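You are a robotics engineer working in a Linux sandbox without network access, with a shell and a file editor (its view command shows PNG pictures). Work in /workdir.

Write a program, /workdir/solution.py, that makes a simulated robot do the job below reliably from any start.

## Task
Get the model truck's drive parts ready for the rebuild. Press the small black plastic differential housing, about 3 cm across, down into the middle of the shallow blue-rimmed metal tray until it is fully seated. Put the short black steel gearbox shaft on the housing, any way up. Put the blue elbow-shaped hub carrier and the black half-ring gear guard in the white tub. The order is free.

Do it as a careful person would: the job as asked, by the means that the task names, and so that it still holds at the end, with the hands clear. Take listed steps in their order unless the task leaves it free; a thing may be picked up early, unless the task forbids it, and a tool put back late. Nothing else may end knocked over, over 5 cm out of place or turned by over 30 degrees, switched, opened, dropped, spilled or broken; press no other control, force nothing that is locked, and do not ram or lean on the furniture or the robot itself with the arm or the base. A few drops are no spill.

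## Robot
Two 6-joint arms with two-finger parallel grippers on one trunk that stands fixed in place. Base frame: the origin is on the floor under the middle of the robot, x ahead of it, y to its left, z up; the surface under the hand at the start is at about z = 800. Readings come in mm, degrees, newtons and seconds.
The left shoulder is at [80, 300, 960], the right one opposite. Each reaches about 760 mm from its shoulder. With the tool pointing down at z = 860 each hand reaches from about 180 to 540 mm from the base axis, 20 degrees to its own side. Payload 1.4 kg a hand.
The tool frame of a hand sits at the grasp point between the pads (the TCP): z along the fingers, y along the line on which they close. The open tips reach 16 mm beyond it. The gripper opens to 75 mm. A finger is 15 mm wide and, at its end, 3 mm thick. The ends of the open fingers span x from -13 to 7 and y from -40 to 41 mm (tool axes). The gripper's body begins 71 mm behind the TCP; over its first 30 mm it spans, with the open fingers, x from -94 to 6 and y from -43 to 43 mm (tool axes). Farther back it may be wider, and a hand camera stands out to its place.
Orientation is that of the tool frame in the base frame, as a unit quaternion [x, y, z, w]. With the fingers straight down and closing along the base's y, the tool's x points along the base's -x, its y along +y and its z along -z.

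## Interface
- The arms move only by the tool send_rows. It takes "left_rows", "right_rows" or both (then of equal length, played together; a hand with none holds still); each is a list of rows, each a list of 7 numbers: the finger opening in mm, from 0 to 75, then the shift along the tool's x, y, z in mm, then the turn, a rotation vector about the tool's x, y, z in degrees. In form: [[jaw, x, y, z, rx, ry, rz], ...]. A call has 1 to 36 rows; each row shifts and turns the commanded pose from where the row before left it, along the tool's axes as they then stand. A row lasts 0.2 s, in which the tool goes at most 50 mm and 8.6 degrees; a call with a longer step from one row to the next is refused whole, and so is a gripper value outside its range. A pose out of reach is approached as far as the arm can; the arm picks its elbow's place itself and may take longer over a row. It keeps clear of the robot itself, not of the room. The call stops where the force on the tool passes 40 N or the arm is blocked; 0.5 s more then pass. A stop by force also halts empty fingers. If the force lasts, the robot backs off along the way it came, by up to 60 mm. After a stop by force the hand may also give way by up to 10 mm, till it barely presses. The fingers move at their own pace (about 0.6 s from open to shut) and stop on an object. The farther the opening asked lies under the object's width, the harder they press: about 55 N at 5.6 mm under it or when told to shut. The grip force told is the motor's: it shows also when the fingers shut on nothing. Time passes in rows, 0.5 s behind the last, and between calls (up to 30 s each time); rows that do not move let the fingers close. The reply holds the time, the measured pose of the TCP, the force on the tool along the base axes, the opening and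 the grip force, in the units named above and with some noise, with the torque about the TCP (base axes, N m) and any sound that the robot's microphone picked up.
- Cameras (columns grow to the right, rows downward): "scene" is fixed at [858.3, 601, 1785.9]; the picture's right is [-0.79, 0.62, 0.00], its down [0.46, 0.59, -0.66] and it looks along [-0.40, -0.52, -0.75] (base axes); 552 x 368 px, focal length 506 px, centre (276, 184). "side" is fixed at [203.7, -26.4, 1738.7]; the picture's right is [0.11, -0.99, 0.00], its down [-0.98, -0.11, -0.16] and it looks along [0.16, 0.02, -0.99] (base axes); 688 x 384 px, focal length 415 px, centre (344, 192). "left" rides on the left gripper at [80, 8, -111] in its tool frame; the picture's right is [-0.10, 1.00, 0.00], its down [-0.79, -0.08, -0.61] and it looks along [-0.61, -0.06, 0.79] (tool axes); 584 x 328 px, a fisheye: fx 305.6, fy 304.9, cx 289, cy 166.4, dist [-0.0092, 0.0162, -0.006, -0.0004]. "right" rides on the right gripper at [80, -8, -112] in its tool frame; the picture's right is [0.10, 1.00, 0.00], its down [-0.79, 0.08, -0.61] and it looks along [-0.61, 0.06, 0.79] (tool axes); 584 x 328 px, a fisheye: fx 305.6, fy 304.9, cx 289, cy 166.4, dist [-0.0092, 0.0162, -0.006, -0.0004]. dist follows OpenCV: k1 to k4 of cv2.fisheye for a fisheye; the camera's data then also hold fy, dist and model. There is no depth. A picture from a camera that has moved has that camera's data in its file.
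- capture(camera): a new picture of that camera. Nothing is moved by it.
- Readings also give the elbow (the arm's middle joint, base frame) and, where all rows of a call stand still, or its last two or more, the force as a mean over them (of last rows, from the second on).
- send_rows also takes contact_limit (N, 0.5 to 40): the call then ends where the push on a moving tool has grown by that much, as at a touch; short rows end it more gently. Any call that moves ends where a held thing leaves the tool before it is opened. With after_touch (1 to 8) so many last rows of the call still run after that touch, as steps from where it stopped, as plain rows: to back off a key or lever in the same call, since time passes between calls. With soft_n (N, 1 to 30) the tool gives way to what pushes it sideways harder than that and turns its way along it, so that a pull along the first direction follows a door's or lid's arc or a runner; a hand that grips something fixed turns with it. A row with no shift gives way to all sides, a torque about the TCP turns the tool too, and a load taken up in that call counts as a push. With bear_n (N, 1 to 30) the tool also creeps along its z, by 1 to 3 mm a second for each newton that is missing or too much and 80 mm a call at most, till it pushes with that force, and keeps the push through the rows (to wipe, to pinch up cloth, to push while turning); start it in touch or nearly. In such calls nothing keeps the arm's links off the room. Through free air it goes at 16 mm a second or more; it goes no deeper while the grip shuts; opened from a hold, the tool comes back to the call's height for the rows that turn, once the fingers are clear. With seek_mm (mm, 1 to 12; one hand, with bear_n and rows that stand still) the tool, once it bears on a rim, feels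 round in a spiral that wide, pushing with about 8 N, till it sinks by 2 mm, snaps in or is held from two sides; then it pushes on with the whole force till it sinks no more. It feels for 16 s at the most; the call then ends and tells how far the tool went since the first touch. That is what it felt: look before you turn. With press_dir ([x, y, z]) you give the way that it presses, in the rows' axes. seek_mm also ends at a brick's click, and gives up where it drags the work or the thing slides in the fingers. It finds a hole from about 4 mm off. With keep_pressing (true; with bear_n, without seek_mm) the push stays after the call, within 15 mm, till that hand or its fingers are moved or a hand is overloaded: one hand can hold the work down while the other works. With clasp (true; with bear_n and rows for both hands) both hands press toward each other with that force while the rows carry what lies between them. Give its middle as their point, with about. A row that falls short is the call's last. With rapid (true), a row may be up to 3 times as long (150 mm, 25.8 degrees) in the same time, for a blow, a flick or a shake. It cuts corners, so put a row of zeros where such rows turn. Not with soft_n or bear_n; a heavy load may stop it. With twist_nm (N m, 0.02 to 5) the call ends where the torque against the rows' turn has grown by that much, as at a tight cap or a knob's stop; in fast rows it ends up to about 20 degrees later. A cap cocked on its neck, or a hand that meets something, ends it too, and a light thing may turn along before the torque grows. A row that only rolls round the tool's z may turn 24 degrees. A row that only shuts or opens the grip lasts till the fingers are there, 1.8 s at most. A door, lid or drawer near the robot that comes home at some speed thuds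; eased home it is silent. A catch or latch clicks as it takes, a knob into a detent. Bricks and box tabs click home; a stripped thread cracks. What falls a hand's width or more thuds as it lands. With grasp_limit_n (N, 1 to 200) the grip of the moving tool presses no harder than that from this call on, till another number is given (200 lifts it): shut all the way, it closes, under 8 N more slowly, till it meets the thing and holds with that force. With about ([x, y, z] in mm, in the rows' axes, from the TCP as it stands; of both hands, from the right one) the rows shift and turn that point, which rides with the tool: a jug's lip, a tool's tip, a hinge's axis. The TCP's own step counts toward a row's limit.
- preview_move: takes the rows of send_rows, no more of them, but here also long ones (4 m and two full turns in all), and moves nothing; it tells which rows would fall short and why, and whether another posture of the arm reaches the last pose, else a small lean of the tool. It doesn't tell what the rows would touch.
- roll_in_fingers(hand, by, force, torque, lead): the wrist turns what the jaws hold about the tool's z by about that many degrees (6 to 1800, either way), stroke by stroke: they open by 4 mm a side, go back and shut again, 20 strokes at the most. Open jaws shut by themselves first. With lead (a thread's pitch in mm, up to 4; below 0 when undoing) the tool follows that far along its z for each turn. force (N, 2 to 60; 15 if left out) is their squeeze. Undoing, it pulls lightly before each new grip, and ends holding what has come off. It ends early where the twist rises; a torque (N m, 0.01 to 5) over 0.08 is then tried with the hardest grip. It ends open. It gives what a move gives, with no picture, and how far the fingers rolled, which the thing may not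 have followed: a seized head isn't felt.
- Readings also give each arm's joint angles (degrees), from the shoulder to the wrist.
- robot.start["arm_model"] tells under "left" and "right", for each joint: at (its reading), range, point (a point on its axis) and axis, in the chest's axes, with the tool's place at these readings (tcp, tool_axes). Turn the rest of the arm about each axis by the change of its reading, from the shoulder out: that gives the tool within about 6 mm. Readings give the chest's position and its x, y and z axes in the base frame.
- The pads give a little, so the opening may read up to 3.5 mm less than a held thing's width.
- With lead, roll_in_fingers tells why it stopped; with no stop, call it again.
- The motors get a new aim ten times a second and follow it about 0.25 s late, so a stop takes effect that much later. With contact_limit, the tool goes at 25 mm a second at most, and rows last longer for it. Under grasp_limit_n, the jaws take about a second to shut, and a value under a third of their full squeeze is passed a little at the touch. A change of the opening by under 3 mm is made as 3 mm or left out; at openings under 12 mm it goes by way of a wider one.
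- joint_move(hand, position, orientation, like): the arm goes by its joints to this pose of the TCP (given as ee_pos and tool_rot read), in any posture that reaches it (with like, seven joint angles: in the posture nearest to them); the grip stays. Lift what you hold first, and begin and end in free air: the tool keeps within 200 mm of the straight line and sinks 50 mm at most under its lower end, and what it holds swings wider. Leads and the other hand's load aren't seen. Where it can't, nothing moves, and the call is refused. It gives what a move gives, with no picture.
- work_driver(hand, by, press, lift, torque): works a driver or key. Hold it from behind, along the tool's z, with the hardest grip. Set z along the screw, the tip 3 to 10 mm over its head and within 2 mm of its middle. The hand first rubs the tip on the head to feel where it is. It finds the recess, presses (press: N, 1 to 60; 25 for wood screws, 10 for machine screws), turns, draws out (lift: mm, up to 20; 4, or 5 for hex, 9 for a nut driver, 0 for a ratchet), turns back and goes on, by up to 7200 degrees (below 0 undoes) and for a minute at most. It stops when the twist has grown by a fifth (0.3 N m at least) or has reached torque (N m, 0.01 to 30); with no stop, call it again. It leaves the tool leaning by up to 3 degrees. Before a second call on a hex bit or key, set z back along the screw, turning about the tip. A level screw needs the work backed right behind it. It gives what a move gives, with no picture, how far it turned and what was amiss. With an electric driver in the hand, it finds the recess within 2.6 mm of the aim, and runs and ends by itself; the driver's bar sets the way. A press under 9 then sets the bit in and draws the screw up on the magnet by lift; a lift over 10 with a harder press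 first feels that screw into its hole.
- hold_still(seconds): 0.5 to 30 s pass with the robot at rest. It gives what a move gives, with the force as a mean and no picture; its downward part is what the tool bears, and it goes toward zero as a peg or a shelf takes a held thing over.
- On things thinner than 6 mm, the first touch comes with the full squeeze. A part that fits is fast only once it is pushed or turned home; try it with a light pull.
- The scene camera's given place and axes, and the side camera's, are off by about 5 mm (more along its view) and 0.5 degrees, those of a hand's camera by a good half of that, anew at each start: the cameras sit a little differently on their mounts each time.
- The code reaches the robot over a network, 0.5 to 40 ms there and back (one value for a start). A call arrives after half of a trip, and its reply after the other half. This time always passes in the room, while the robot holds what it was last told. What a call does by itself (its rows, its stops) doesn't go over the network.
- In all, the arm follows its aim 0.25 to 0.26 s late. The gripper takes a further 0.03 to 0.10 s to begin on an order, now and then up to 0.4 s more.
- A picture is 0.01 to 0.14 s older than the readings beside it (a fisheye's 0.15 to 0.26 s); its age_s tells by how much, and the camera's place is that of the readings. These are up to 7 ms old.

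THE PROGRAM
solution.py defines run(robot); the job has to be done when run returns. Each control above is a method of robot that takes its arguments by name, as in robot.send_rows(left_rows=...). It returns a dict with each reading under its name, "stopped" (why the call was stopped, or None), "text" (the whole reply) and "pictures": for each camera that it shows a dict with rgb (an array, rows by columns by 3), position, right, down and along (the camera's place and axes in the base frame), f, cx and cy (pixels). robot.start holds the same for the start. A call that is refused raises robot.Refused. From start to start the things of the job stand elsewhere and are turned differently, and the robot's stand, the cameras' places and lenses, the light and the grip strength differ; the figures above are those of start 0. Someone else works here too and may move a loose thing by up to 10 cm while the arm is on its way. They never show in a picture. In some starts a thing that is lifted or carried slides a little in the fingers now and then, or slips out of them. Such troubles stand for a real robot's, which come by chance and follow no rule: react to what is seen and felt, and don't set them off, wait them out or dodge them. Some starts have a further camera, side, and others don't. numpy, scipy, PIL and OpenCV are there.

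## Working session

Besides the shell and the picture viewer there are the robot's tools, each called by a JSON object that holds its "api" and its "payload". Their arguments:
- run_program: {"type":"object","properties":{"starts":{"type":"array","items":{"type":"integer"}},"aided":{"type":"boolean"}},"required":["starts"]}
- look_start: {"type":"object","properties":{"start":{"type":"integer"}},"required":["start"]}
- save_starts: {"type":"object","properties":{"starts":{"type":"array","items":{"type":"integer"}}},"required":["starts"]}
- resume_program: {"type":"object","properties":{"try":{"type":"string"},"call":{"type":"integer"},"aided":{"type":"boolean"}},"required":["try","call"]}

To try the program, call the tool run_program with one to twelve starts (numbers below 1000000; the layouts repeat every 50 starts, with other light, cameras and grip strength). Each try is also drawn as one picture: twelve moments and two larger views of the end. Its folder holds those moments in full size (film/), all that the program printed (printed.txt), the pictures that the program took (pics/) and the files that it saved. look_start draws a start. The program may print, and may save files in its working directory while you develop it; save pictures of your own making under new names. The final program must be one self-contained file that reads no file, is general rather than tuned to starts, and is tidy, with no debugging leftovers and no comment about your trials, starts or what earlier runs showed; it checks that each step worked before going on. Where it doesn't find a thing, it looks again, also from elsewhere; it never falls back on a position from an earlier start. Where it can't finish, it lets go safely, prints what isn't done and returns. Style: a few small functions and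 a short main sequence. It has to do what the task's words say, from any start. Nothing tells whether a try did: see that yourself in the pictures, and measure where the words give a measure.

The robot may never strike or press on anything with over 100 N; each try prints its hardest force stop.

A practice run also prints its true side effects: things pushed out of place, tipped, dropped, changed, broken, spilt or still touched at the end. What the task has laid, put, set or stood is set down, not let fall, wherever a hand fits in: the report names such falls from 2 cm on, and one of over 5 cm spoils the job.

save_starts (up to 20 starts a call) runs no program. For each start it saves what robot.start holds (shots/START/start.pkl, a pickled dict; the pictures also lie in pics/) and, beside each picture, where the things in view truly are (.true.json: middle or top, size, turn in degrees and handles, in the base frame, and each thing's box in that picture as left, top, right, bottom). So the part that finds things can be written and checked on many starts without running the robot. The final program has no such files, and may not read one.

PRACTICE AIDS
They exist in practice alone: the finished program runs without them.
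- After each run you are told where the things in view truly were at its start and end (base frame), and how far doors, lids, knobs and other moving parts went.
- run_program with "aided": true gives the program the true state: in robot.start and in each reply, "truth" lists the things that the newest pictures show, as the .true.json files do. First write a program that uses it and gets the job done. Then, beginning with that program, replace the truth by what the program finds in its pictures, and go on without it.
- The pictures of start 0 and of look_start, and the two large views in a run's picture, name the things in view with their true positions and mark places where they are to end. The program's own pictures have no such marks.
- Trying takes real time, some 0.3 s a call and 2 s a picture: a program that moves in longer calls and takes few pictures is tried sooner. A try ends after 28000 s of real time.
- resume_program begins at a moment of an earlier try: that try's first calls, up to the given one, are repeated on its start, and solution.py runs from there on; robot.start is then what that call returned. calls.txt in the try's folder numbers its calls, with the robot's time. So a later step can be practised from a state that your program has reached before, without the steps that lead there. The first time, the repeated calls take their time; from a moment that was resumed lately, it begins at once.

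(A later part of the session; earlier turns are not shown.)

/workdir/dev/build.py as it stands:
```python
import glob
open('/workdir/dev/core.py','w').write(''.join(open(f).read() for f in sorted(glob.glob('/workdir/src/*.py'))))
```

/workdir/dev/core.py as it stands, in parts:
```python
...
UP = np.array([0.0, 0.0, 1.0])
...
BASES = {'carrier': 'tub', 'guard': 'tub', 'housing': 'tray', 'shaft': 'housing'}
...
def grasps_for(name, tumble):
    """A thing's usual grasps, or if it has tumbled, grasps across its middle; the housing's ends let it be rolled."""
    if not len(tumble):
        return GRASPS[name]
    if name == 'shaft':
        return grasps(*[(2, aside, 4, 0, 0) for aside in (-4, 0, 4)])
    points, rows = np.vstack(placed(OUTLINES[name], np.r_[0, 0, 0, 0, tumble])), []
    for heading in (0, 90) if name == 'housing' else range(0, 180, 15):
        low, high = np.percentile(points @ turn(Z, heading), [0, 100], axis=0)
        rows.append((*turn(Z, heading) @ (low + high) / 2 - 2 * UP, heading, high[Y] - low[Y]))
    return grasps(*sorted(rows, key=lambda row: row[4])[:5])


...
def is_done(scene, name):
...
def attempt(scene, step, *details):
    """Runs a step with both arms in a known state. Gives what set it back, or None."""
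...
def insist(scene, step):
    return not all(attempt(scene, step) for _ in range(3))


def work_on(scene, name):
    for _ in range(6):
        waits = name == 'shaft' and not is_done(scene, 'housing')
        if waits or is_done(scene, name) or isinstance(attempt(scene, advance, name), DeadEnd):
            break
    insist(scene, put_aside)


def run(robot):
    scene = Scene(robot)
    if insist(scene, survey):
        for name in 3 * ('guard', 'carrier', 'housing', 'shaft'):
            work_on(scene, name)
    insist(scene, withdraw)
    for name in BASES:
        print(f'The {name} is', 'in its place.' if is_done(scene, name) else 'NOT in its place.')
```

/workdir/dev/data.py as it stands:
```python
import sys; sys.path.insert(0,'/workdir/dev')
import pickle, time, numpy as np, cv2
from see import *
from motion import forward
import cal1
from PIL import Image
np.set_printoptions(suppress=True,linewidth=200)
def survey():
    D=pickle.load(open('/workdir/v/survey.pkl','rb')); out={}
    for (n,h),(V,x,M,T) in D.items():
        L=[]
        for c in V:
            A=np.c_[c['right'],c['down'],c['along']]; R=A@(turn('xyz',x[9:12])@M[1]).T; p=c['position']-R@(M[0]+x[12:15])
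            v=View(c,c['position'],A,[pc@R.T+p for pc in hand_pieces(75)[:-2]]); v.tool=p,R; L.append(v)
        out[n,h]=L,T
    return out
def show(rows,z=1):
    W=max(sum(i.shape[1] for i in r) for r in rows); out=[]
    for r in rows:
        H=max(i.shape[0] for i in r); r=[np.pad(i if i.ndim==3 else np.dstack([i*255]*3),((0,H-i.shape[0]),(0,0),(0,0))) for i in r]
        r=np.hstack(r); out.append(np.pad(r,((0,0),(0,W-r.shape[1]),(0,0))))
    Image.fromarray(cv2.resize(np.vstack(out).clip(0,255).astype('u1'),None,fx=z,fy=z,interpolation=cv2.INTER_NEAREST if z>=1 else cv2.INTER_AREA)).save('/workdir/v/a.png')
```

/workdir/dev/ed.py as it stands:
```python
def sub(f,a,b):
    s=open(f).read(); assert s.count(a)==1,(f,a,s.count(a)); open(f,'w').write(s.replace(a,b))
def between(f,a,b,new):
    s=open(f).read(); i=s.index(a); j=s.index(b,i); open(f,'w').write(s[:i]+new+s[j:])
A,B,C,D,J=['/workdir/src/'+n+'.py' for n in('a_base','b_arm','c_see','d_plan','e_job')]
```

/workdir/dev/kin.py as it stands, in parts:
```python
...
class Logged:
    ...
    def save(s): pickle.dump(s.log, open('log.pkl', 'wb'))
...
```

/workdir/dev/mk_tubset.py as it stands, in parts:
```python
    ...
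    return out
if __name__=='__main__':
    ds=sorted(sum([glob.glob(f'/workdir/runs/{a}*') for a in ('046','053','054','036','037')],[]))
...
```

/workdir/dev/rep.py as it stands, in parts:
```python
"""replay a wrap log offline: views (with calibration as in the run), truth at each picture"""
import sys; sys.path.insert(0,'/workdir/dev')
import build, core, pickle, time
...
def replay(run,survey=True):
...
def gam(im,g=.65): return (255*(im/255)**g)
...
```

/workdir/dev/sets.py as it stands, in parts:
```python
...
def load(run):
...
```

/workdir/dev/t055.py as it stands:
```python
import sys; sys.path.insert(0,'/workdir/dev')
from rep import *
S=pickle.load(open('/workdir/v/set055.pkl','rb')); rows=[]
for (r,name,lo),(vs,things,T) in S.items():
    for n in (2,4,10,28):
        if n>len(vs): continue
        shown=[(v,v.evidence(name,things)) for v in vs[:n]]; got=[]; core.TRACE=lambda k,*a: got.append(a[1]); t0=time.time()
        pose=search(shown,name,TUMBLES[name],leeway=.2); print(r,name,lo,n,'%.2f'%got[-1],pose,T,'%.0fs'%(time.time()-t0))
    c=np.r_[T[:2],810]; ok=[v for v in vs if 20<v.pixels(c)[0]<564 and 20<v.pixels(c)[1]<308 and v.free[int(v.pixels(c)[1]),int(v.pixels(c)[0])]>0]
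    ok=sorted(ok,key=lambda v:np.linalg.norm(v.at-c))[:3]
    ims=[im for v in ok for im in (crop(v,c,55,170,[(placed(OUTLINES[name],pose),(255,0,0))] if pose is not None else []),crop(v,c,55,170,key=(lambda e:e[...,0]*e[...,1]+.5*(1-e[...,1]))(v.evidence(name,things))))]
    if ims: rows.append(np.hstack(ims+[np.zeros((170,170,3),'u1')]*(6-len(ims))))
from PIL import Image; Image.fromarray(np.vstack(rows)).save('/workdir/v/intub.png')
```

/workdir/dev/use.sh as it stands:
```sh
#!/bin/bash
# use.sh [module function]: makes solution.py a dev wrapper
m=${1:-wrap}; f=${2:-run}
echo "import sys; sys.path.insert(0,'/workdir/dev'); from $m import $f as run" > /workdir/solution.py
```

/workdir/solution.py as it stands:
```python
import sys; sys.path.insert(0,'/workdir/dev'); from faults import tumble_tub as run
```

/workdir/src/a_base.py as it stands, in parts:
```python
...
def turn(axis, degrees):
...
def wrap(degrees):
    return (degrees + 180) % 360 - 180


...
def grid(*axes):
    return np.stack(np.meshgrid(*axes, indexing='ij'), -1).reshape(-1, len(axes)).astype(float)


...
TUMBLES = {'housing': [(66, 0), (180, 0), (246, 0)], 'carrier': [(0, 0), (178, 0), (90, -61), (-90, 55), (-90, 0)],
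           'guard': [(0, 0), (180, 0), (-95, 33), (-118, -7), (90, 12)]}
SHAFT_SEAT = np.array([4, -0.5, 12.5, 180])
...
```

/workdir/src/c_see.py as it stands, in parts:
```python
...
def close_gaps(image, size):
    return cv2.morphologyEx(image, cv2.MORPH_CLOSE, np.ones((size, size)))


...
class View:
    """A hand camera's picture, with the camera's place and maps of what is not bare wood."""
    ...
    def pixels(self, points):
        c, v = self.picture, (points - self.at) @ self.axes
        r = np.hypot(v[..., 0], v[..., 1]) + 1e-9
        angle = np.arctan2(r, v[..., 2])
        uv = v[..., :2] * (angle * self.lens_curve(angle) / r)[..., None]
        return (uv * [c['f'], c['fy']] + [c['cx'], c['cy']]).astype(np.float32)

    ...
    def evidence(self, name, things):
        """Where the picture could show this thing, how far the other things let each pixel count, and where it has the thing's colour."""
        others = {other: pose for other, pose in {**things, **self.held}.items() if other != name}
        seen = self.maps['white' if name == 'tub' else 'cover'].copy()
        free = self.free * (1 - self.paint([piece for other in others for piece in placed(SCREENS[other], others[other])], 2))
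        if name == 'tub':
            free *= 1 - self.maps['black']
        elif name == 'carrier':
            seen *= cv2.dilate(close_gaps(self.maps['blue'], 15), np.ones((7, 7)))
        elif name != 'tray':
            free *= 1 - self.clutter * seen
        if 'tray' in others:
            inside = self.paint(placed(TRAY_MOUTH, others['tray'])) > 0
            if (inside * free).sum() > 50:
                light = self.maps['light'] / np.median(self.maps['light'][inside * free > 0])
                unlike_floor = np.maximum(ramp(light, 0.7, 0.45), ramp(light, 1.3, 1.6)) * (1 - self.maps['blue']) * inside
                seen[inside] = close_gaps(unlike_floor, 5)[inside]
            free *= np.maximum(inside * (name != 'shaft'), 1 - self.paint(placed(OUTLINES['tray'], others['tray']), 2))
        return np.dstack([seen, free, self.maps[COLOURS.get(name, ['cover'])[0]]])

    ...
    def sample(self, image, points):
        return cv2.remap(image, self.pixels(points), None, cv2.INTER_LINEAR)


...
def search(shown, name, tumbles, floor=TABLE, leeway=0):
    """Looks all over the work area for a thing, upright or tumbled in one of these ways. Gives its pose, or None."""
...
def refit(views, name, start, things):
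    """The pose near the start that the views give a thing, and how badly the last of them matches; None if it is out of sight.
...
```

View /workdir/v/intub.png

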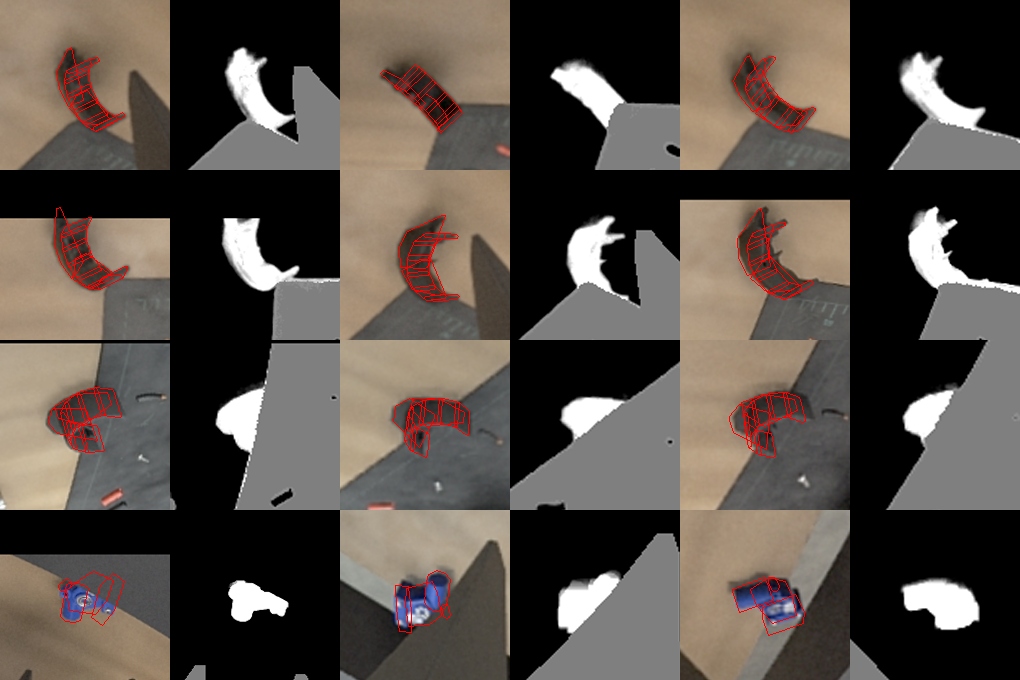

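```bash
cd /workdir && cat > dev/t_regr.py <<'E'
import sys,glob,os; sys.path.insert(0,'/workdir/dev')
from rep import *
from multiprocessing import Pool
def one(d):
    run=os.path.basename(d); arms,V,notes=replay(run); out=[]
    new=View.evidence
    def old(v,name,things):
        c=v.clutter; v.clutter=0*c; e=new(v,'housing' if name=='carrier' else name,{('x' if 0 else n):p for n,p in things.items() if n!=name}); v.clutter=c
        if name=='carrier': e[...,2]=v.maps['blue']
        return e
    for j,k in notes:
        if k['kind']=='refit' and k['name'] in BASES and k['name'] in k['truth'] and len(k['start'])==4:
            n=k['name']; t=k['truth'][n]
            if np.linalg.norm((k['start']-t[:4])[:2])>8: continue
            r=[]
            for ev in (old,new):
                View.evidence=ev; p,b=refit([V[j]],n,k['start'],k['things']); r+=[*(p-t[:4])[:2],wrap(p[3]-t[3]),np.nan if b is None else b]
            View.evidence=new; out.append((n,run,j,r))
    things=[k['things'] for j,k in notes if k['kind']=='survey'][0]; got=[]; core.TRACE=lambda k,*a: got.append(a[1])
    p=search([(v,v.evidence('carrier',{n:things[n] for n in('tub','tray')})) for v in V[:24]],'carrier',[]); core.TRACE=lambda *a:None
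    print(run[-2:],'%.2f'%got[-1],p-things['carrier'] if p is not None else None,end='; ',flush=True)
    return out
if __name__=='__main__':
    with Pool(2) as p: S=sum(p.map(one,sorted(glob.glob('/workdir/runs/053*')+glob.glob('/workdir/runs/046*'))),[])
    np.set_printoptions(precision=2); print()
    for n in BASES:
        r=np.array([s[3] for s in S if s[0]==n]); print(n,len(r),'rms',np.sqrt(np.nanmean(r**2,0)),'max',np.nanmax(np.abs(r),0),'nan',np.isnan(r).sum(0)[[3,7]])
        for s in S:
            if s[0]==n and (np.hypot(s[3][0]-s[3][4],s[3][1]-s[3][5])>1.5 or s[3][7]>s[3][3]+.15): print('   ',s[1],s[2],np.array(s[3]))
E
time python dev/t_regr.py
```

```text
32 0.09 [ -0.    0.1   0.  359.7]; 25 0.07 [ 0.  -0.3  0.   0.3]; 34 0.11 [ -0.3  -0.1   0.  360.1]; 26 0.08 [  -0.3   -0.     0.  -359.8]; 36 0.06 [ 0.3 -0.1 -0.   0.2]; 29 0.13 [   0.1   -0.1    0.  -359.8]; 38 0.07 [-0.1 -0.2  0.   0. ]; 59 0.10 [-0.4 -0.1  0.   0.3]; 39 0.09 [  -0.1   -0.1    0.  -359.7]; 78 0.07 [ 0.1  0.1  0.  -0.3]; 52 0.14 [-0.5 -0.2  0.  -0.4]; 85 0.08 [-0.1  0.2  0.  -0.3]; 54 0.09 [  -0.1    0.6    0.  -360.6]; 50 0.07 [ 0.1 -0.2  0.   0.2]; 55 0.07 [  -0.3    0.1   -0.  -360.2]; 51 0.08 [   0.     0.1   -0.  -360. ]; 53 0.11 [-0.5  0.5  0.   0.2]; 56 0.07 [ 0.  -0.1  0.  -0.3]; 57 0.06 [  0.  -0.   0. 360.]; 61 0.08 [ 0.  -0.1  0.  -0.2]; 62 0.11 [-0.   0.2  0.   0.1]; 58 0.09 [   0.2    0.     0.  -359.7]; 63 0.11 [   0.1    0.4    0.  -360. ]; 60 0.07 [-0.3 -0.   0.   0.1]; 
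carrier 50 rms [1.74 1.4  1.05 0.14 1.96 1.88 1.63 0.18] max [3.89 3.74 2.27 0.18 4.82 4.54 4.97 0.27] nan [0 0]
    046_start25 34 [ 0.95 -0.8  -0.48  0.13  1.98  0.98 -2.22  0.21]
    046_start25 35 [ 1.61 -0.17 -0.56  0.14  3.55  3.07 -2.16  0.27]
    046_start32 31 [-0.49  0.66 -1.25  0.13  0.26  2.53 -3.17  0.19]
    046_start32 32 [-0.02  0.91 -1.    0.13  1.34  3.81 -3.53  0.25]
    046_start34 34 [-0.57  1.35  1.9   0.16 -0.37  3.11  4.97  0.26]
    046_start34 35 [-0.51  1.43  0.68  0.14 -0.52  3.97  2.3   0.25]
    046_start39 35 [-1.9  -1.07  0.02  0.16 -0.99  0.59 -0.33  0.24]
    046_start78 35 [-1.13 -3.35 -2.26  0.14 -0.49 -1.4  -1.67  0.17]
    046_start85 38 [ 0.33 -0.33 -0.89  0.14  1.37  2.79 -2.5   0.21]
    053_start53 31 [-1.92  0.86 -0.1   0.15 -2.67  2.39  0.64  0.16]
    053_start53 32 [-2.31  1.05 -0.85  0.17 -3.22  2.9  -0.53  0.18]
    053_start54 32 [-0.5   3.15 -2.08  0.14  0.19  4.54 -3.98  0.2 ]
    053_start56 39 [-1.18 -1.03 -1.33  0.12 -1.3   1.52 -1.23  0.18]
    053_start62 34 [-2.59 -0.31 -0.64  0.18 -4.47  0.57 -0.31  0.14]
    053_start62 35 [-2.15 -0.72 -0.87  0.17 -4.82  0.59 -0.57  0.14]
guard 78 rms [2.07 1.5  1.23 0.15 2.05 1.49 1.16 0.14] max [4.88 3.62 3.39 0.37 4.88 3.62 2.98 0.18] nan [0 0]
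    046_start52 24 [-1.97  2.54 -3.39  0.35 -1.52  0.92  1.49  0.16]
housing 133 rms [1.7  1.28 1.84 0.16 1.7  1.28 1.84 0.16] max [ 5.79  4.57 10.3   0.35  5.79  4.57 10.3   0.35] nan [0 0]
shaft 137 rms [1.31 1.37 1.21 0.17 1.31 1.37 1.21 0.17] max [3.1  6.2  3.13 0.33 3.1  6.2  3.13 0.33] nan [0 0]
real	0m38.498s
user	1m9.960s
sys	0m2.418s
```

```bash
cd /workdir && python - <<'E'
import sys; sys.path.insert(0,'dev')
from ed import *
sub(C,"seen *= cv2.dilate(close_gaps(self.maps['blue'], 15), np.ones((7, 7)))","seen *= np.maximum(1 - self.clutter, close_gaps(self.maps['blue'], 15))")
sub(A,"(-118, -7), (90, 12)]","(-118, -7), (-130, -46), (90, 12)]")
sub(D,"rows.append((*turn(Z, heading) @ (low + high) / 2 - 2 * UP, heading, high[Y] - low[Y]))","x, y, z = turn(Z, heading) @ (low + high) / 2\n        rows.append((x, y, min(z - 2, 10), heading, high[Y] - low[Y]))")
between(J,"def work_on(","def run(",'''def work_on(scene, name):
    for _ in range(6):
        if is_done(scene, name) or name == 'shaft' and not is_done(scene, 'housing'):
            break
        if isinstance(attempt(scene, advance, name), DeadEnd):
            scene.things.pop(name, None)
            break
    insist(scene, put_aside)


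''')
E
python dev/build.py; python dev/t_regr.py | grep -v "^ \|;"; python dev/t055.py | grep carrier
```

```text
carrier 50 rms [1.74 1.4  1.05 0.14 1.74 1.4  1.05 0.14] max [3.89 3.74 2.27 0.18 3.89 3.74 2.27 0.18] nan [0 0]
guard 78 rms [2.07 1.5  1.23 0.15 2.05 1.49 1.16 0.14] max [4.88 3.62 3.39 0.37 4.88 3.62 2.98 0.18] nan [0 0]
housing 133 rms [1.7  1.28 1.84 0.16 1.7  1.28 1.84 0.16] max [ 5.79  4.57 10.3   0.35  5.79  4.57 10.3   0.35] nan [0 0]
shaft 137 rms [1.31 1.37 1.21 0.17 1.31 1.37 1.21 0.17] max [3.1  6.2  3.13 0.33 3.1  6.2  3.13 0.33] nan [0 0]
79 carrier 63 2 0.43 [554.8  86.3 800.  308.3] [233.  23. 789. -93.  90.] 3s
21 carrier 77 2 0.43 [533.4 -11.7 800.  251.4] [204. 135. 800.  28.   0.] 4s
21 carrier 77 4 0.50 None [204. 135. 800.  28.   0.] 2s
21 carrier 77 10 0.19 [204.8 135.8 800.  383.5  10.8  11.7] [204. 135. 800.  28.   0.] 4s
21 carrier 77 28 0.17 [204.2 135.6 800.   26.3] [204. 135. 800.  28.   0.] 7s
```

{"api": "run_program", "payload": {"starts": [86,79,21], "aided": true}}

```text
start 86: the program ran to its end; ended at 664 s after 218 calls; force stops 0; side effects: none; picture: runs/056_start86/film.png
truly, at the start (base frame, mm): differential housing middle [314.0, 72.0, 806.0], turned 145.0 degrees; blue parts tray top [534.0, 55.0, 802.0], turned 116.0 degrees; gearbox shaft middle [298.0, -39.0, 805.0], turned -10.0 degrees; blue hub carrier middle [417.0, 26.0, 808.0], turned -29.0 degrees; screw tub middle [493.0, -81.0, 834.0], turned -106.0 degrees; gear guard middle [461.0, 162.0, 810.0], turned -28.0 degrees; 8 mm socket screw middle [515.0, 324.0, 804.0], turned -90.0 degrees; swollen battery pack middle [525.0, -300.0, 815.0], turned -85.0 degrees; wire offcut middle [530.0, 265.0, 804.0], turned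 -90.0 degrees; front right wheel hub middle [517.0, 409.0, 854.0], turned to 0.0 degrees (shut 0.0, open 360.0); outer pack socket middle [576.0, 308.0, 806.0], turned -16.0 degrees; wire offcut middle [570.0, 246.0, 804.0], turned -90.0 degrees; black battery lead middle [593.0, 386.0, 852.0]; red battery lead middle [599.0, 384.0, 853.0]; slanted shim middle [625.0, 360.0, 804.0], turned -108.0 degrees; wide wedge shim middle [631.0, 343.0, 804.0], turned -90.0 degrees
truly, at the end (base frame, mm): differential housing middle [314.0, 72.0, 806.0], turned 145.0 degrees; blue parts tray top [534.0, 55.0, 802.0], turned 116.0 degrees; gearbox shaft middle [298.0, -39.0, 805.0], turned -10.0 degrees; blue hub carrier middle [423.0, -88.0, 820.0], turned -96.0 degrees; screw tub middle [428.0, -60.0, 834.0], turned -106.0 degrees; gear guard middle [448.0, -52.0, 813.0], turned 90.0 degrees; front right wheel hub middle [517.0, 409.0, 854.0], turned to 0.0 degrees (shut 0.0, open 360.0); swollen battery pack middle [525.0, -300.0, 815.0], turned -85.0 degrees; black battery lead middle [593.0, 386.0, 852.0]; red battery lead middle [599.0, 384.0, 853.0]; black power lead middle [594.0, 484.0, 873.0]; red power lead middle [599.0, 477.0, 877.0]; front outer door latch middle [592.0, 497.0, 869.0], turned to 0.0 degrees (shut 0.0, open 90.0); outer pack socket middle [576.0, 308.0, 806.0], turned -16.0 degrees; red power lead middle [607.0, 506.0, 884.0]; black power lead middle [603.0, 516.0, 876.0]
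truly, parts that move: front right wheel hub turns from 0 (shut) to 360 (open) degrees: 0 at the start, 0 to 0 on the way, 0 at the end; steering wheel turns from -35 (shut) to 35 (open) degrees: -0 at the start, -0 to -0 on the way, -0 at the end; transmitter power switch slides from 0 (shut) to 8 (open) mm: 0 at the start, 0 to 0 on the way, 0 at the end; front outer door latch turns from 0 (shut) to 90 (open) degrees: 0 at the start, 0 to 0 on the way, 0 at the end; outer battery door turns from 0 (shut) to 90 (open) degrees: 90 at the start, 90 to 90 on the way, 90 at the end; throttle trigger slides from 0 (shut) to 12 (open) mm: -0 at the start, -0 to -0 on the way, -0 at the end

start 79: the program ran to its end; ended at 666 s after 223 calls; force stops 0; side effects: wire end tipped; wire end was pushed out of place; picture: runs/056_start79/film.png
truly, at the start (base frame, mm): differential housing middle [346.0, 71.0, 806.0], turned 176.0 degrees; blue parts tray top [542.0, 35.0, 802.0], turned 75.0 degrees; gearbox shaft middle [363.0, -56.0, 805.0], turned -135.0 degrees; blue hub carrier middle [233.0, 35.0, 808.0], turned -23.0 degrees; screw tub middle [483.0, -122.0, 834.0], turned -104.0 degrees; gear guard middle [546.0, 127.0, 810.0], turned 41.0 degrees; swollen battery pack middle [525.0, -300.0, 815.0], turned -85.0 degrees; 8 mm socket screw middle [515.0, 324.0, 804.0], turned -90.0 degrees; wire offcut middle [530.0, 265.0, 804.0], turned -90.0 degrees; front right wheel hub middle [517.0, 409.0, 854.0], turned to 0.0 degrees (shut 0.0, open 360.0); outer pack socket middle [576.0, 308.0, 806.0], turned -16.0 degrees; wire offcut middle [570.0, 246.0, 804.0], turned -90.0 degrees; black battery lead middle [593.0, 386.0, 852.0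]; red battery lead middle [599.0, 384.0, 853.0]; slanted shim middle [625.0, 360.0, 804.0], turned -108.0 degrees; wire offcut middle [512.0, 511.0, 804.0], turned -90.0 degrees
truly, at the end (base frame, mm): differential housing middle [346.0, 71.0, 806.0], turned 176.0 degrees; blue parts tray top [542.0, 35.0, 802.0], turned 75.0 degrees; gearbox shaft middle [363.0, -56.0, 805.0], turned -135.0 degrees; blue hub carrier middle [468.0, -133.0, 815.0], turned -34.0 degrees; screw tub middle [482.0, -122.0, 834.0], turned -104.0 degrees; gear guard middle [508.0, -118.0, 824.0], turned -160.0 degrees; front right wheel hub middle [517.0, 409.0, 854.0], turned to 0.0 degrees (shut 0.0, open 360.0); 8 mm socket screw middle [515.0, 324.0, 804.0], turned -90.0 degrees; swollen battery pack middle [525.0, -300.0, 815.0], turned -85.0 degrees; wire offcut middle [530.0, 265.0, 804.0], turned -90.0 degrees; black battery lead middle [593.0, 386.0, 852.0]; red battery lead middle [599.0, 384.0, 853.0]; black power lead middle [594.0, 484.0, 873.0]; red power lead middle [599.0, 477.0, 877.0]; front outer door latch middle [592.0, 497.0, 869.0], turned to 0.0 degrees (shut 0.0, open 90.0); outer pack socket middle [576.0, 308.0, 806.0], turned -16.0 degrees
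truly, parts that move: front right wheel hub turns from 0 (shut) to 360 (open) degrees: 0 at the start, 0 to 0 on the way, 0 at the end; steering wheel turns from -35 (shut) to 35 (open) degrees: -0 at the start, -0 to -0 on the way, -0 at the end; transmitter power switch slides from 0 (shut) to 8 (open) mm: 0 at the start, 0 to 0 on the way, 0 at the end; front outer door latch turns from 0 (shut) to 90 (open) degrees: 0 at the start, 0 to 0 on the way, 0 at the end; outer battery door turns from 0 (shut) to 90 (open) degrees: 90 at the start, 90 to 90 on the way, 90 at the end; throttle trigger slides from 0 (shut) to 12 (open) mm: -0 at the start, -0 to -0 on the way, -0 at the end

start 21: the program ran to its end; ended at 736 s after 227 calls; force stops 0; side effects: none; picture: runs/056_start21/film.png
truly, at the start (base frame, mm): differential housing middle [457.0, 139.0, 806.0], turned -74.0 degrees; blue parts tray top [491.0, 13.0, 802.0], turned -16.0 degrees; gearbox shaft middle [376.0, -148.0, 805.0], turned 149.0 degrees; blue hub carrier middle [252.0, 81.0, 808.0], turned -158.0 degrees; screw tub middle [506.0, -87.0, 834.0], turned -88.0 degrees; gear guard middle [579.0, 215.0, 810.0], turned 143.0 degrees; swollen battery pack middle [525.0, -250.0, 815.0], turned -85.0 degrees; wire offcut middle [530.0, 315.0, 804.0], turned -90.0 degrees; 8 mm socket screw middle [515.0, 374.0, 804.0], turned -90.0 degrees; wire offcut middle [570.0, 296.0, 804.0], turned -90.0 degrees; front right wheel hub middle [517.0, 459.0, 854.0], turned to 0.0 degrees (shut 0.0, open 360.0); outer pack socket middle [576.0, 358.0, 806.0], turned -16.0 degrees; black battery lead middle [593.0, 436.0, 852.0]; red battery lead middle [599.0, 434.0,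 853.0]; open tin of tip tinner middle [645.0, -265.0, 805.0], turned -90.0 degrees; wide wedge shim middle [631.0, 393.0, 804.0], turned -90.0 degrees
truly, at the end (base frame, mm): differential housing middle [457.0, 139.0, 806.0], turned -74.0 degrees; blue parts tray top [491.0, 13.0, 802.0], turned -16.0 degrees; gearbox shaft middle [376.0, -148.0, 805.0], turned 149.0 degrees; blue hub carrier middle [489.0, -101.0, 812.0], turned 60.0 degrees; screw tub middle [506.0, -87.0, 834.0], turned -88.0 degrees; gear guard middle [521.0, -79.0, 821.0], turned -1.0 degrees; front right wheel hub middle [517.0, 459.0, 854.0], turned to 0.0 degrees (shut 0.0, open 360.0); wire offcut middle [530.0, 315.0, 804.0], turned -90.0 degrees; swollen battery pack middle [525.0, -250.0, 815.0], turned -85.0 degrees; black battery lead middle [593.0, 436.0, 852.0]; outer pack socket middle [576.0, 358.0, 806.0], turned -16.0 degrees; red battery lead middle [599.0, 434.0, 853.0]; wire offcut middle [570.0, 296.0, 804.0], turned -90.0 degrees; black power lead middle [594.0, 534.0, 873.0]; red power lead middle [599.0, 527.0, 877.0]; red power lead middle [607.0, 556.0, 884.0]
truly, parts that move: front right wheel hub turns from 0 (shut) to 360 (open) degrees: 0 at the start, 0 to 0 on the way, 0 at the end; steering wheel turns from -35 (shut) to 35 (open) degrees: -0 at the start, -0 to -0 on the way, -0 at the end; transmitter power switch slides from 0 (shut) to 8 (open) mm: 0 at the start, 0 to 0 on the way, 0 at the end; throttle trigger slides from 0 (shut) to 12 (open) mm: -0 at the start, -0 to -0 on the way, -0 at the end
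```

```bash
cd /workdir && cp -r src v/src_056; grep -v "refit\| land\|lifted\|in tub" runs/056_start79/trace.txt | cut -c1-150 | sed -n 2,40p; python - <<'E'
import pickle,sys,numpy as np; sys.path.insert(0,'/workdir/dev')
L=pickle.load(open('/workdir/runs/056_start79/log.pkl','rb')); last={}; c=0
for n,k,r in L:
    if n=='note': continue
    c+=1
    for t in (r or {}).get('truth',[]):
        if 'wire end' in t['name']:
            p=tuple(t.get('centre',t.get('top')))
            if p not in last: print(c,t['name'],p,t.get('size'),t.get('tilt')); last[p]=1
E
```

```text
c50 p23 PLAN guard 4.8 left [ 14.3  11.3  13.  330.    4. ] 40 tub [  6. -18.   6.   0.]
the guard is not where it was
c61 p27 search guard 0.09 [622.8 148.5 800.  403.2] err [-4.2 -0.5  0.   3.2] tilt 0
c61 p27 PLAN guard 5.0 left [-15.1  -5.7  13.  270.    4. ] 40 tub [18. -6.  6. 40.]
c70 p29  gripped b46 4.5 [-0.1 -2.1] [ 0.4 -1.   0.8  3.3] tilt 1
FAULT dropped guard
c88 p33 search guard 0.08 [622.  144.  800.   52.8] err [-3.   0.   0.   1.8] tilt 0
c88 p33 PLAN guard 4.9 left [-15.1  -5.7  13.  270.    4. ] 40 tub [18.  0.  6. 40.]
c96 p35  gripped b52 4.4 [-0.6 -0.9] [ 0.4 -0.4  0.9  2.7] tilt 2
FAULT dropped guard
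c114 p39 search guard 0.18 [591.9 201.5 800.  339.5 -87.9  27.7] err [-3.1 -4.5  9.   3.5] tilt 91
c114 p39 PLAN guard 14.6 left [ 5.1  2.4 10.  30.  35.7] 27 None [420.  20. 800. 240.]
TUMBLED guard 91.0
c123 p41  gripped b43 18.9 [ 0.6 -1.5] [12.8 -0.5 -7.9 29.7] tilt 91
c124 p41 PLAN guard 5.8 left [ 5.7  2.7  8.5 30.  35.7] 27 None [420.  20. 800. 240.]
c129 p41  placed b71 18.9 [ 12.5  -0.3 -10.9  30.2] tilt 90
c131 p41  released guard rel [-110.9  -88.5  -10.    10. ] tilt 98.0
c145 p45 search guard 0.10 [ 417.5    8.6  800.   265.8 -102.6   15. ] err [-6.5  1.6 10.  -0.2] tilt 98
c145 p45 PLAN guard 2.7 right [  3.6   4.9  10.  180.   23.5] 20 tub [ 12.   6.   6. 180.]
c154 p47  gripped b64 18.5 [-0.7 -0.8] [-1.4 -6.9 -8.3  1.6] tilt 90
c155 p47 PLAN guard 2.1 right [   4.3    4.9    9.2 -180.    23.5] 20 tub [ 12.   6.   6. 180.]
c162 p49  placed b72 18.5 [-0.4 -5.7 -7.3  1.9] tilt 90
c165 p49  released guard rel [  0.   12.4  -6.  -69. ] tilt 98.0
c172 p51 PLAN carrier 9.8 right [-3.  1.  8.  0. 31.] 10 tub [-18. -12.  25.  20.]
c180 p53  gripped b86 30.7 [-0.5 -0.2] [-1.4  0.9 -0.5  3.1] tilt 0
  ! 182 stopped in row 8 (right hand): the held thing left the tool; the commanded pose is now the measured one stopped in row 8 (right hand): the hel
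right arm: the carrier has shifted in the fingers
right arm: the carrier has slipped out
c196 p57 search carrier 0.14 [230.4 -59.8 800.  252.7 173.9  -1.6] err [10.4 -1.8  1.   1.7] tilt 178
c196 p57 PLAN carrier 11.3 right [ -0.4 -10.9   9.1  75.   35. ] 10 tub [-12.   0.  25. 320.]
TUMBLED carrier 178.0
c204 p59  gripped b111 32.2 [ 0.7 -0. ] [-10.9  -1.4  -1.7  -0.1] tilt 178
c205 p59 PLAN carrier 8.9 right [ -0.2 -10.3   9.1  75.   35. ] 10 tub [-12.   0.  25. 320.]
c212 p61  placed b63 32.2 [-11.3  -2.    3.5   0.9] tilt 178
c215 p61  released carrier rel [ 14.1 -10.9   4.   70. ] tilt 172.0
The guard is in its place.
The carrier is in its place.
calls 223 pics 64 t 666.5 real 1197
```

```bash
cd /workdir && cat > dev/v79.py <<'E'
import sys; sys.path.insert(0,'/workdir/dev')
from rep import *
arms,V,notes=replay('056_start79'); c=np.array([600,225,803.]); ims=[]
for i,v in enumerate(V):
    u=v.pixels(c)
    if i in(4,10) or i>23 and 30<u[0]<554 and 30<u[1]<298 and np.linalg.norm(v.at-c)<420:
        P=grid(np.arange(680,520,-.8),np.arange(305,145,-.8),[802]).reshape(200,200,3)
        im=gam(v.sample(v.picture['rgb'].astype('f4'),P)).astype('u1'); cv2.putText(im,str(i),(3,14),0,.5,(255,255,0)); ims.append(im)
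ims=ims[:2]+ims[2:][-13:]; ims+=[0*ims[0]]*(15-len(ims))
from PIL import Image; Image.fromarray(np.vstack([np.hstack(ims[i:i+5]) for i in (0,5,10)])).save('/workdir/v/intub.png')
E
python dev/v79.py
```

```text
(no output)
```

View /workdir/v/intub.png

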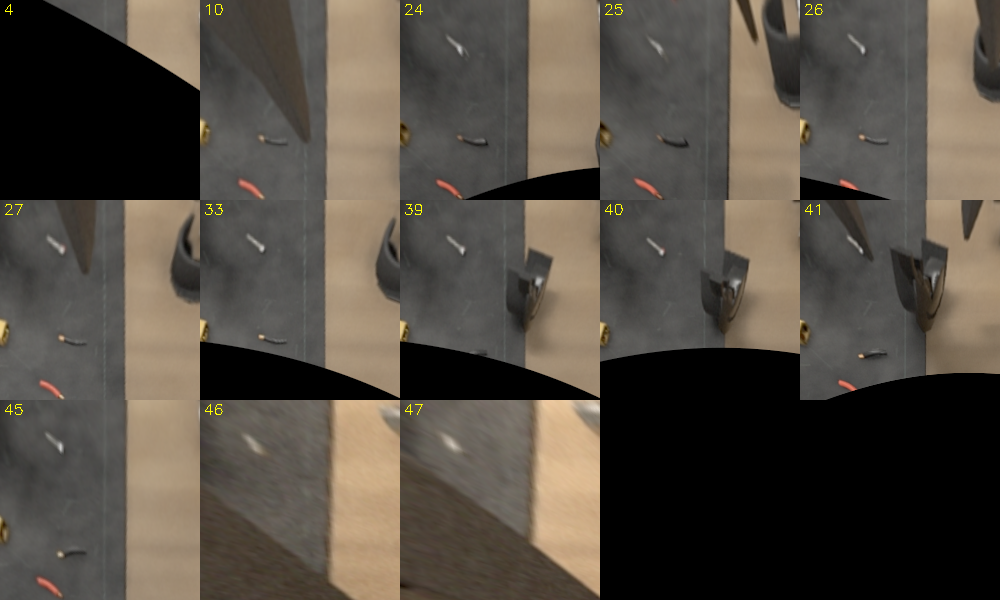

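```bash
cd /workdir; dev/use.sh faults tumble_housing; cat solution.py
```

```text
import sys; sys.path.insert(0,'/workdir/dev'); from faults import tumble_housing as run
```

{"api": "run_program", "payload": {"starts": [26,38,65,72], "aided": true}}

```text
start 26: the program ran to its end; ended at 281 s after 145 calls; force stops 0; side effects: none; picture: runs/057_start26/film.png
truly, at the start (base frame, mm): differential housing middle [398.0, -20.0, 806.0], turned 21.0 degrees; blue parts tray top [625.0, 109.0, 802.0], turned 61.0 degrees; gearbox shaft middle [348.0, 35.0, 805.0], turned 126.0 degrees; blue hub carrier middle [459.0, -5.0, 808.0], turned 97.0 degrees; screw tub middle [532.0, -121.0, 834.0], turned 90.0 degrees; gear guard middle [533.0, 74.0, 810.0], turned 54.0 degrees; 8 mm socket screw middle [565.0, 324.0, 804.0], turned -90.0 degrees; swollen battery pack middle [575.0, -300.0, 815.0], turned -85.0 degrees; front right wheel hub middle [567.0, 409.0, 854.0], turned to 0.0 degrees (shut 0.0, open 360.0); wire offcut middle [580.0, 265.0, 804.0], turned -90.0 degrees; outer pack socket middle [626.0, 308.0, 806.0], turned -16.0 degrees; wire offcut middle [620.0, 246.0, 804.0], turned -90.0 degrees; black battery lead middle [643.0, 386.0, 852.0]; red battery lead middle [649.0, 384.0, 853.0]; wire offcut middle [562.0, 511.0, 804.0], turned -90.0 degrees; slanted shim middle [675.0, 360.0, 804.0], turned -108.0 degrees
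truly, at the end (base frame, mm): differential housing middle [624.0, 109.0, 808.0], turned 29.0 degrees; blue parts tray top [626.0, 109.0, 802.0], turned 60.0 degrees; gearbox shaft middle [346.0, 36.0, 805.0], turned 122.0 degrees; blue hub carrier middle [459.0, -5.0, 808.0], turned 97.0 degrees; screw tub middle [532.0, -121.0, 834.0], turned 90.0 degrees; gear guard middle [533.0, 74.0, 810.0], turned 54.0 degrees; front right wheel hub middle [567.0, 409.0, 854.0], turned to 0.0 degrees (shut 0.0, open 360.0); 8 mm socket screw middle [565.0, 324.0, 804.0], turned -90.0 degrees; swollen battery pack middle [575.0, -300.0, 815.0], turned -85.0 degrees; wire offcut middle [580.0, 265.0, 804.0], turned -90.0 degrees; black battery lead middle [643.0, 386.0, 852.0]; red battery lead middle [649.0, 384.0, 853.0]; black power lead middle [644.0, 484.0, 873.0]; red power lead middle [649.0, 477.0, 877.0]; outer pack socket middle [626.0, 308.0, 806.0], turned -16.0 degrees; front outer door latch middle [642.0, 497.0, 869.0], turned to 0.0 degrees (shut 0.0, open 90.0)
truly, parts that move: front right wheel hub turns from 0 (shut) to 360 (open) degrees: 0 at the start, 0 to 0 on the way, 0 at the end; steering wheel turns from -35 (shut) to 35 (open) degrees: -0 at the start, -0 to -0 on the way, -0 at the end; front outer door latch turns from 0 (shut) to 90 (open) degrees: 0 at the start, 0 to 0 on the way, 0 at the end; outer battery door turns from 0 (shut) to 90 (open) degrees: 90 at the start, 90 to 90 on the way, 90 at the end; throttle trigger slides from 0 (shut) to 12 (open) mm: -0 at the start, -0 to -0 on the way, -0 at the end; transmitter power switch slides from 0 (shut) to 8 (open) mm: 0 at the start, 0 to 0 on the way, 0 at the end

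start 38: the program ran to its end; ended at 343 s after 172 calls; force stops 0; side effects: none; picture: runs/057_start38/film.png
truly, at the start (base frame, mm): differential housing middle [402.0, 193.0, 806.0], turned 22.0 degrees; blue parts tray top [556.0, 4.0, 802.0], turned -71.0 degrees; gearbox shaft middle [336.0, -75.0, 805.0], turned 166.0 degrees; blue hub carrier middle [342.0, 133.0, 808.0], turned -120.0 degrees; screw tub middle [480.0, -150.0, 834.0], turned -90.0 degrees; gear guard middle [464.0, 111.0, 810.0], turned 107.0 degrees; swollen battery pack middle [525.0, -300.0, 815.0], turned -85.0 degrees; 8 mm socket screw middle [515.0, 324.0, 804.0], turned -90.0 degrees; wire offcut middle [530.0, 265.0, 804.0], turned -90.0 degrees; front right wheel hub middle [517.0, 409.0, 854.0], turned to 0.0 degrees (shut 0.0, open 360.0); outer pack socket middle [576.0, 308.0, 806.0], turned -16.0 degrees; wire offcut middle [570.0, 246.0, 804.0], turned -90.0 degrees; balance plug middle [558.0, 438.0, 847.0], turned -90.0 degrees; black battery lead middle [593.0, 386.0, 852.0]; red battery lead middle [599.0, 384.0, 853.0]; slanted shim middle [625.0, 360.0, 804.0], turned -108.0 degrees
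truly, at the end (base frame, mm): differential housing middle [556.0, 4.0, 808.0], turned -105.0 degrees; blue parts tray top [556.0, 3.0, 802.0], turned -70.0 degrees; gearbox shaft middle [336.0, -75.0, 805.0], turned 166.0 degrees; blue hub carrier middle [342.0, 133.0, 808.0], turned -120.0 degrees; screw tub middle [480.0, -150.0, 834.0], turned -90.0 degrees; gear guard middle [464.0, 111.0, 810.0], turned 107.0 degrees; front right wheel hub middle [517.0, 409.0, 854.0], turned to 0.0 degrees (shut 0.0, open 360.0); swollen battery pack middle [525.0, -300.0, 815.0], turned -85.0 degrees; balance plug middle [558.0, 438.0, 847.0], turned -90.0 degrees; wire offcut middle [530.0, 265.0, 804.0], turned -90.0 degrees; black battery lead middle [593.0, 386.0, 852.0]; red battery lead middle [599.0, 384.0, 853.0]; black power lead middle [594.0, 484.0, 873.0]; red power lead middle [599.0, 477.0, 877.0]; outer pack socket middle [576.0, 308.0, 806.0], turned -16.0 degrees; red power lead middle [607.0, 506.0, 884.0]
truly, parts that move: front right wheel hub turns from 0 (shut) to 360 (open) degrees: 0 at the start, 0 to 0 on the way, 0 at the end; steering wheel turns from -35 (shut) to 35 (open) degrees: -0 at the start, -0 to -0 on the way, -0 at the end; outer battery door turns from 0 (shut) to 90 (open) degrees: 90 at the start, 90 to 90 on the way, 90 at the end; transmitter power switch slides from 0 (shut) to 8 (open) mm: 0 at the start, 0 to 0 on the way, 0 at the end; throttle trigger slides from 0 (shut) to 12 (open) mm: -0 at the start, -0 to -0 on the way, -0 at the end; front outer door latch turns from 0 (shut) to 90 (open) degrees: 0 at the start, 0 to 0 on the way, 0 at the end

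start 65: the program ran to its end; ended at 285 s after 133 calls; force stops 0; side effects: none; picture: runs/057_start65/film.png
truly, at the start (base frame, mm): differential housing middle [449.0, 62.0, 806.0], turned 168.0 degrees; blue parts tray top [564.0, 121.0, 802.0], turned -84.0 degrees; gearbox shaft middle [299.0, -130.0, 805.0], turned -145.0 degrees; blue hub carrier middle [302.0, -67.0, 808.0], turned 169.0 degrees; screw tub middle [505.0, -82.0, 834.0], turned -53.0 degrees; gear guard middle [471.0, 196.0, 810.0], turned 111.0 degrees; swollen battery pack middle [525.0, -250.0, 815.0], turned -85.0 degrees; wire offcut middle [530.0, 315.0, 804.0], turned -90.0 degrees; 8 mm socket screw middle [515.0, 374.0, 804.0], turned -90.0 degrees; wire offcut middle [570.0, 296.0, 804.0], turned -90.0 degrees; front right wheel hub middle [517.0, 459.0, 854.0], turned to 0.0 degrees (shut 0.0, open 360.0); outer pack socket middle [576.0, 358.0, 806.0], turned -16.0 degrees; black battery lead middle [593.0, 436.0, 852.0]; red battery lead middle [599.0, 434.0, 853.0]; balance plug middle [558.0, 488.0, 847.0], turned -90.0 degrees; blue parts tray middle [567.0, 123.0, 806.0], turned -64.0 degrees
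truly, at the end (base frame, mm): differential housing middle [566.0, 121.0, 808.0], turned 54.0 degrees; blue parts tray top [564.0, 121.0, 802.0], turned -84.0 degrees; gearbox shaft middle [299.0, -130.0, 805.0], turned -145.0 degrees; blue hub carrier middle [302.0, -67.0, 808.0], turned 169.0 degrees; screw tub middle [505.0, -82.0, 834.0], turned -53.0 degrees; gear guard middle [471.0, 196.0, 810.0], turned 111.0 degrees; 8 mm socket screw middle [515.0, 374.0, 804.0], turned -90.0 degrees; wire offcut middle [530.0, 315.0, 804.0], turned -90.0 degrees; swollen battery pack middle [525.0, -250.0, 815.0], turned -85.0 degrees; black battery lead middle [593.0, 436.0, 852.0]; outer pack socket middle [576.0, 358.0, 806.0], turned -16.0 degrees; red battery lead middle [599.0, 434.0, 853.0]; wire offcut middle [570.0, 296.0, 804.0], turned -90.0 degrees; slanted shim middle [625.0, 410.0, 804.0], turned -108.0 degrees; wide wedge shim middle [631.0, 393.0, 804.0], turned -90.0 degrees; narrow pointed shim middle [635.0, 439.0, 804.0], turned -90.0 degrees
truly, parts that move: front right wheel hub turns from 0 (shut) to 360 (open) degrees: 0 at the start, 0 to 0 on the way, 0 at the end; steering wheel turns from -35 (shut) to 35 (open) degrees: -0 at the start, -0 to -0 on the way, -0 at the end; transmitter power switch slides from 0 (shut) to 8 (open) mm: 0 at the start, 0 to 0 on the way, 0 at the end; throttle trigger slides from 0 (shut) to 12 (open) mm: -0 at the start, -0 to -0 on the way, -0 at the end

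start 72: the program ran to its end; ended at 469 s after 240 calls; force stops 0; side effects: none; picture: runs/057_start72/film.png
truly, at the start (base frame, mm): differential housing middle [424.0, 262.0, 806.0], turned -71.0 degrees; blue parts tray top [563.0, 101.0, 802.0], turned 128.0 degrees; gearbox shaft middle [356.0, -91.0, 805.0], turned 94.0 degrees; blue hub carrier middle [308.0, 72.0, 808.0], turned 13.0 degrees; screw tub middle [517.0, -86.0, 834.0], turned 12.0 degrees; gear guard middle [628.0, 211.0, 810.0], turned 47.0 degrees; swollen battery pack middle [575.0, -250.0, 815.0], turned -85.0 degrees; 8 mm socket screw middle [565.0, 374.0, 804.0], turned -90.0 degrees; wire offcut middle [580.0, 315.0, 804.0], turned -90.0 degrees; front right wheel hub middle [567.0, 459.0, 854.0], turned to 0.0 degrees (shut 0.0, open 360.0); outer pack socket middle [626.0, 358.0, 806.0], turned -16.0 degrees; blue parts tray middle [562.0, 98.0, 806.0], turned 148.0 degrees; black battery lead middle [643.0, 436.0, 852.0]; balance plug middle [608.0, 488.0, 847.0], turned -90.0 degrees; red battery lead middle [649.0, 434.0, 853.0]; open tin of tip tinner middle [695.0, -265.0, 805.0], turned -90.0 degrees
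truly, at the end (base frame, mm): differential housing middle [563.0, 102.0, 808.0], turned -99.0 degrees; blue parts tray top [562.0, 102.0, 802.0], turned 128.0 degrees; gearbox shaft middle [356.0, -91.0, 805.0], turned 94.0 degrees; blue hub carrier middle [308.0, 72.0, 808.0], turned 13.0 degrees; screw tub middle [517.0, -86.0, 834.0], turned 12.0 degrees; gear guard middle [628.0, 211.0, 810.0], turned 47.0 degrees; front right wheel hub middle [567.0, 459.0, 854.0], turned to 0.0 degrees (shut 0.0, open 360.0); 8 mm socket screw middle [565.0, 374.0, 804.0], turned -90.0 degrees; wire offcut middle [580.0, 315.0, 804.0], turned -90.0 degrees; swollen battery pack middle [575.0, -250.0, 815.0], turned -85.0 degrees; outer pack socket middle [626.0, 358.0, 806.0], turned -16.0 degrees; black battery lead middle [643.0, 436.0, 852.0]; wire offcut middle [620.0, 296.0, 804.0], turned -90.0 degrees; red battery lead middle [649.0, 434.0, 853.0]; black power lead middle [644.0, 534.0, 873.0]; red power lead middle [649.0, 527.0, 877.0]
truly, parts that move: front right wheel hub turns from 0 (shut) to 360 (open) degrees: 0 at the start, 0 to 0 on the way, 0 at the end; steering wheel turns from -35 (shut) to 35 (open) degrees: -0 at the start, -0 to -0 on the way, -0 at the end; transmitter power switch slides from 0 (shut) to 8 (open) mm: 0 at the start, 0 to 0 on the way, 0 at the end; throttle trigger slides from 0 (shut) to 12 (open) mm: -0 at the start, -0 to -0 on the way, -0 at the end; outer battery door turns from 0 (shut) to 90 (open) degrees: 90 at the start, 90 to 90 on the way, 90 at the end
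```

```bash
cd /workdir; python dev/brief.py 057 | cut -c1-600; grep -h "TUMBLED\|released housing" runs/057*/trace.txt | cut -c1-100; dev/use.sh; cat solution.py
```

```text
057_start26: | b89 <FAULT dropped housing> | b91 <FAULT dropped housing> | b79 <FAULT dropped housing> | b104>b40 P8 h(-1.0,1.7,2) t281
057_start38: | b126 <FAULT dropped housing> RESCUE <TUMBLED housing 90.0> | b120 RESCUE>b79 h- | b71>b45 P10 h(-0.0,-3.2,2) | b46>b46 P10 h(-0.9,0.3,2) t342
057_start65: | b79 <FAULT dropped housing> RESCUE <TUMBLED housing 115.0> | b85 RESCUE>b81 h- | b79>b44 P13 h(0.2,2.0,2) t284
057_start72: | b100 <FAULT dropped housing> | b117 <FAULT dropped housing> | b107 <FAULT dropped housing> RESCUE <TUMBLED housing 180.0> | b134 RESCUE>b71 h- RESCUE | b107 RESCUE>b77 h- | b72 <left arm: the housing has slipped out> RESCUE BAD(c192 housing 0.48) | b84 RESCUE>b76 h- | b94>b38 P13 h(-0.6,-0.8,2) t468
c138 p49  released housing rel [ -1.    1.7   2.  -76. ] tilt 0.0
TUMBLED housing 90.0
c89 p33  released housing rel [ -82.7 -175.6    0.  -145. ] tilt 0.0
c122 p43  released housing rel [ -0.   -3.2   2.  -83. ] tilt 0.0
c165 p53  released housing rel [ -0.9   0.3   2.  -80. ] tilt 0.0
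TUMBLED housing 115.0
c91 p33  released housing rel [  94.6 -219.1    0.   -42. ] tilt 0.0
c126 p43  released housing rel [ 0.2  2.   2.  93. ] tilt 0.0
TUMBLED housing 180.0
c129 p45  released housing rel [ 35.3 176.7 -13.  -39. ] tilt 115.0
c157 p51  released housing rel [ 35.9 206.7   0.  107. ] tilt 0.0
c201 p63  released housing rel [ 34.2 203.    0.   18. ] tilt 0.0
c233 p73  released housing rel [-0.6 -0.8  2.  88. ] tilt 0.0
import sys; sys.path.insert(0,'/workdir/dev'); from wrap import run as run
```

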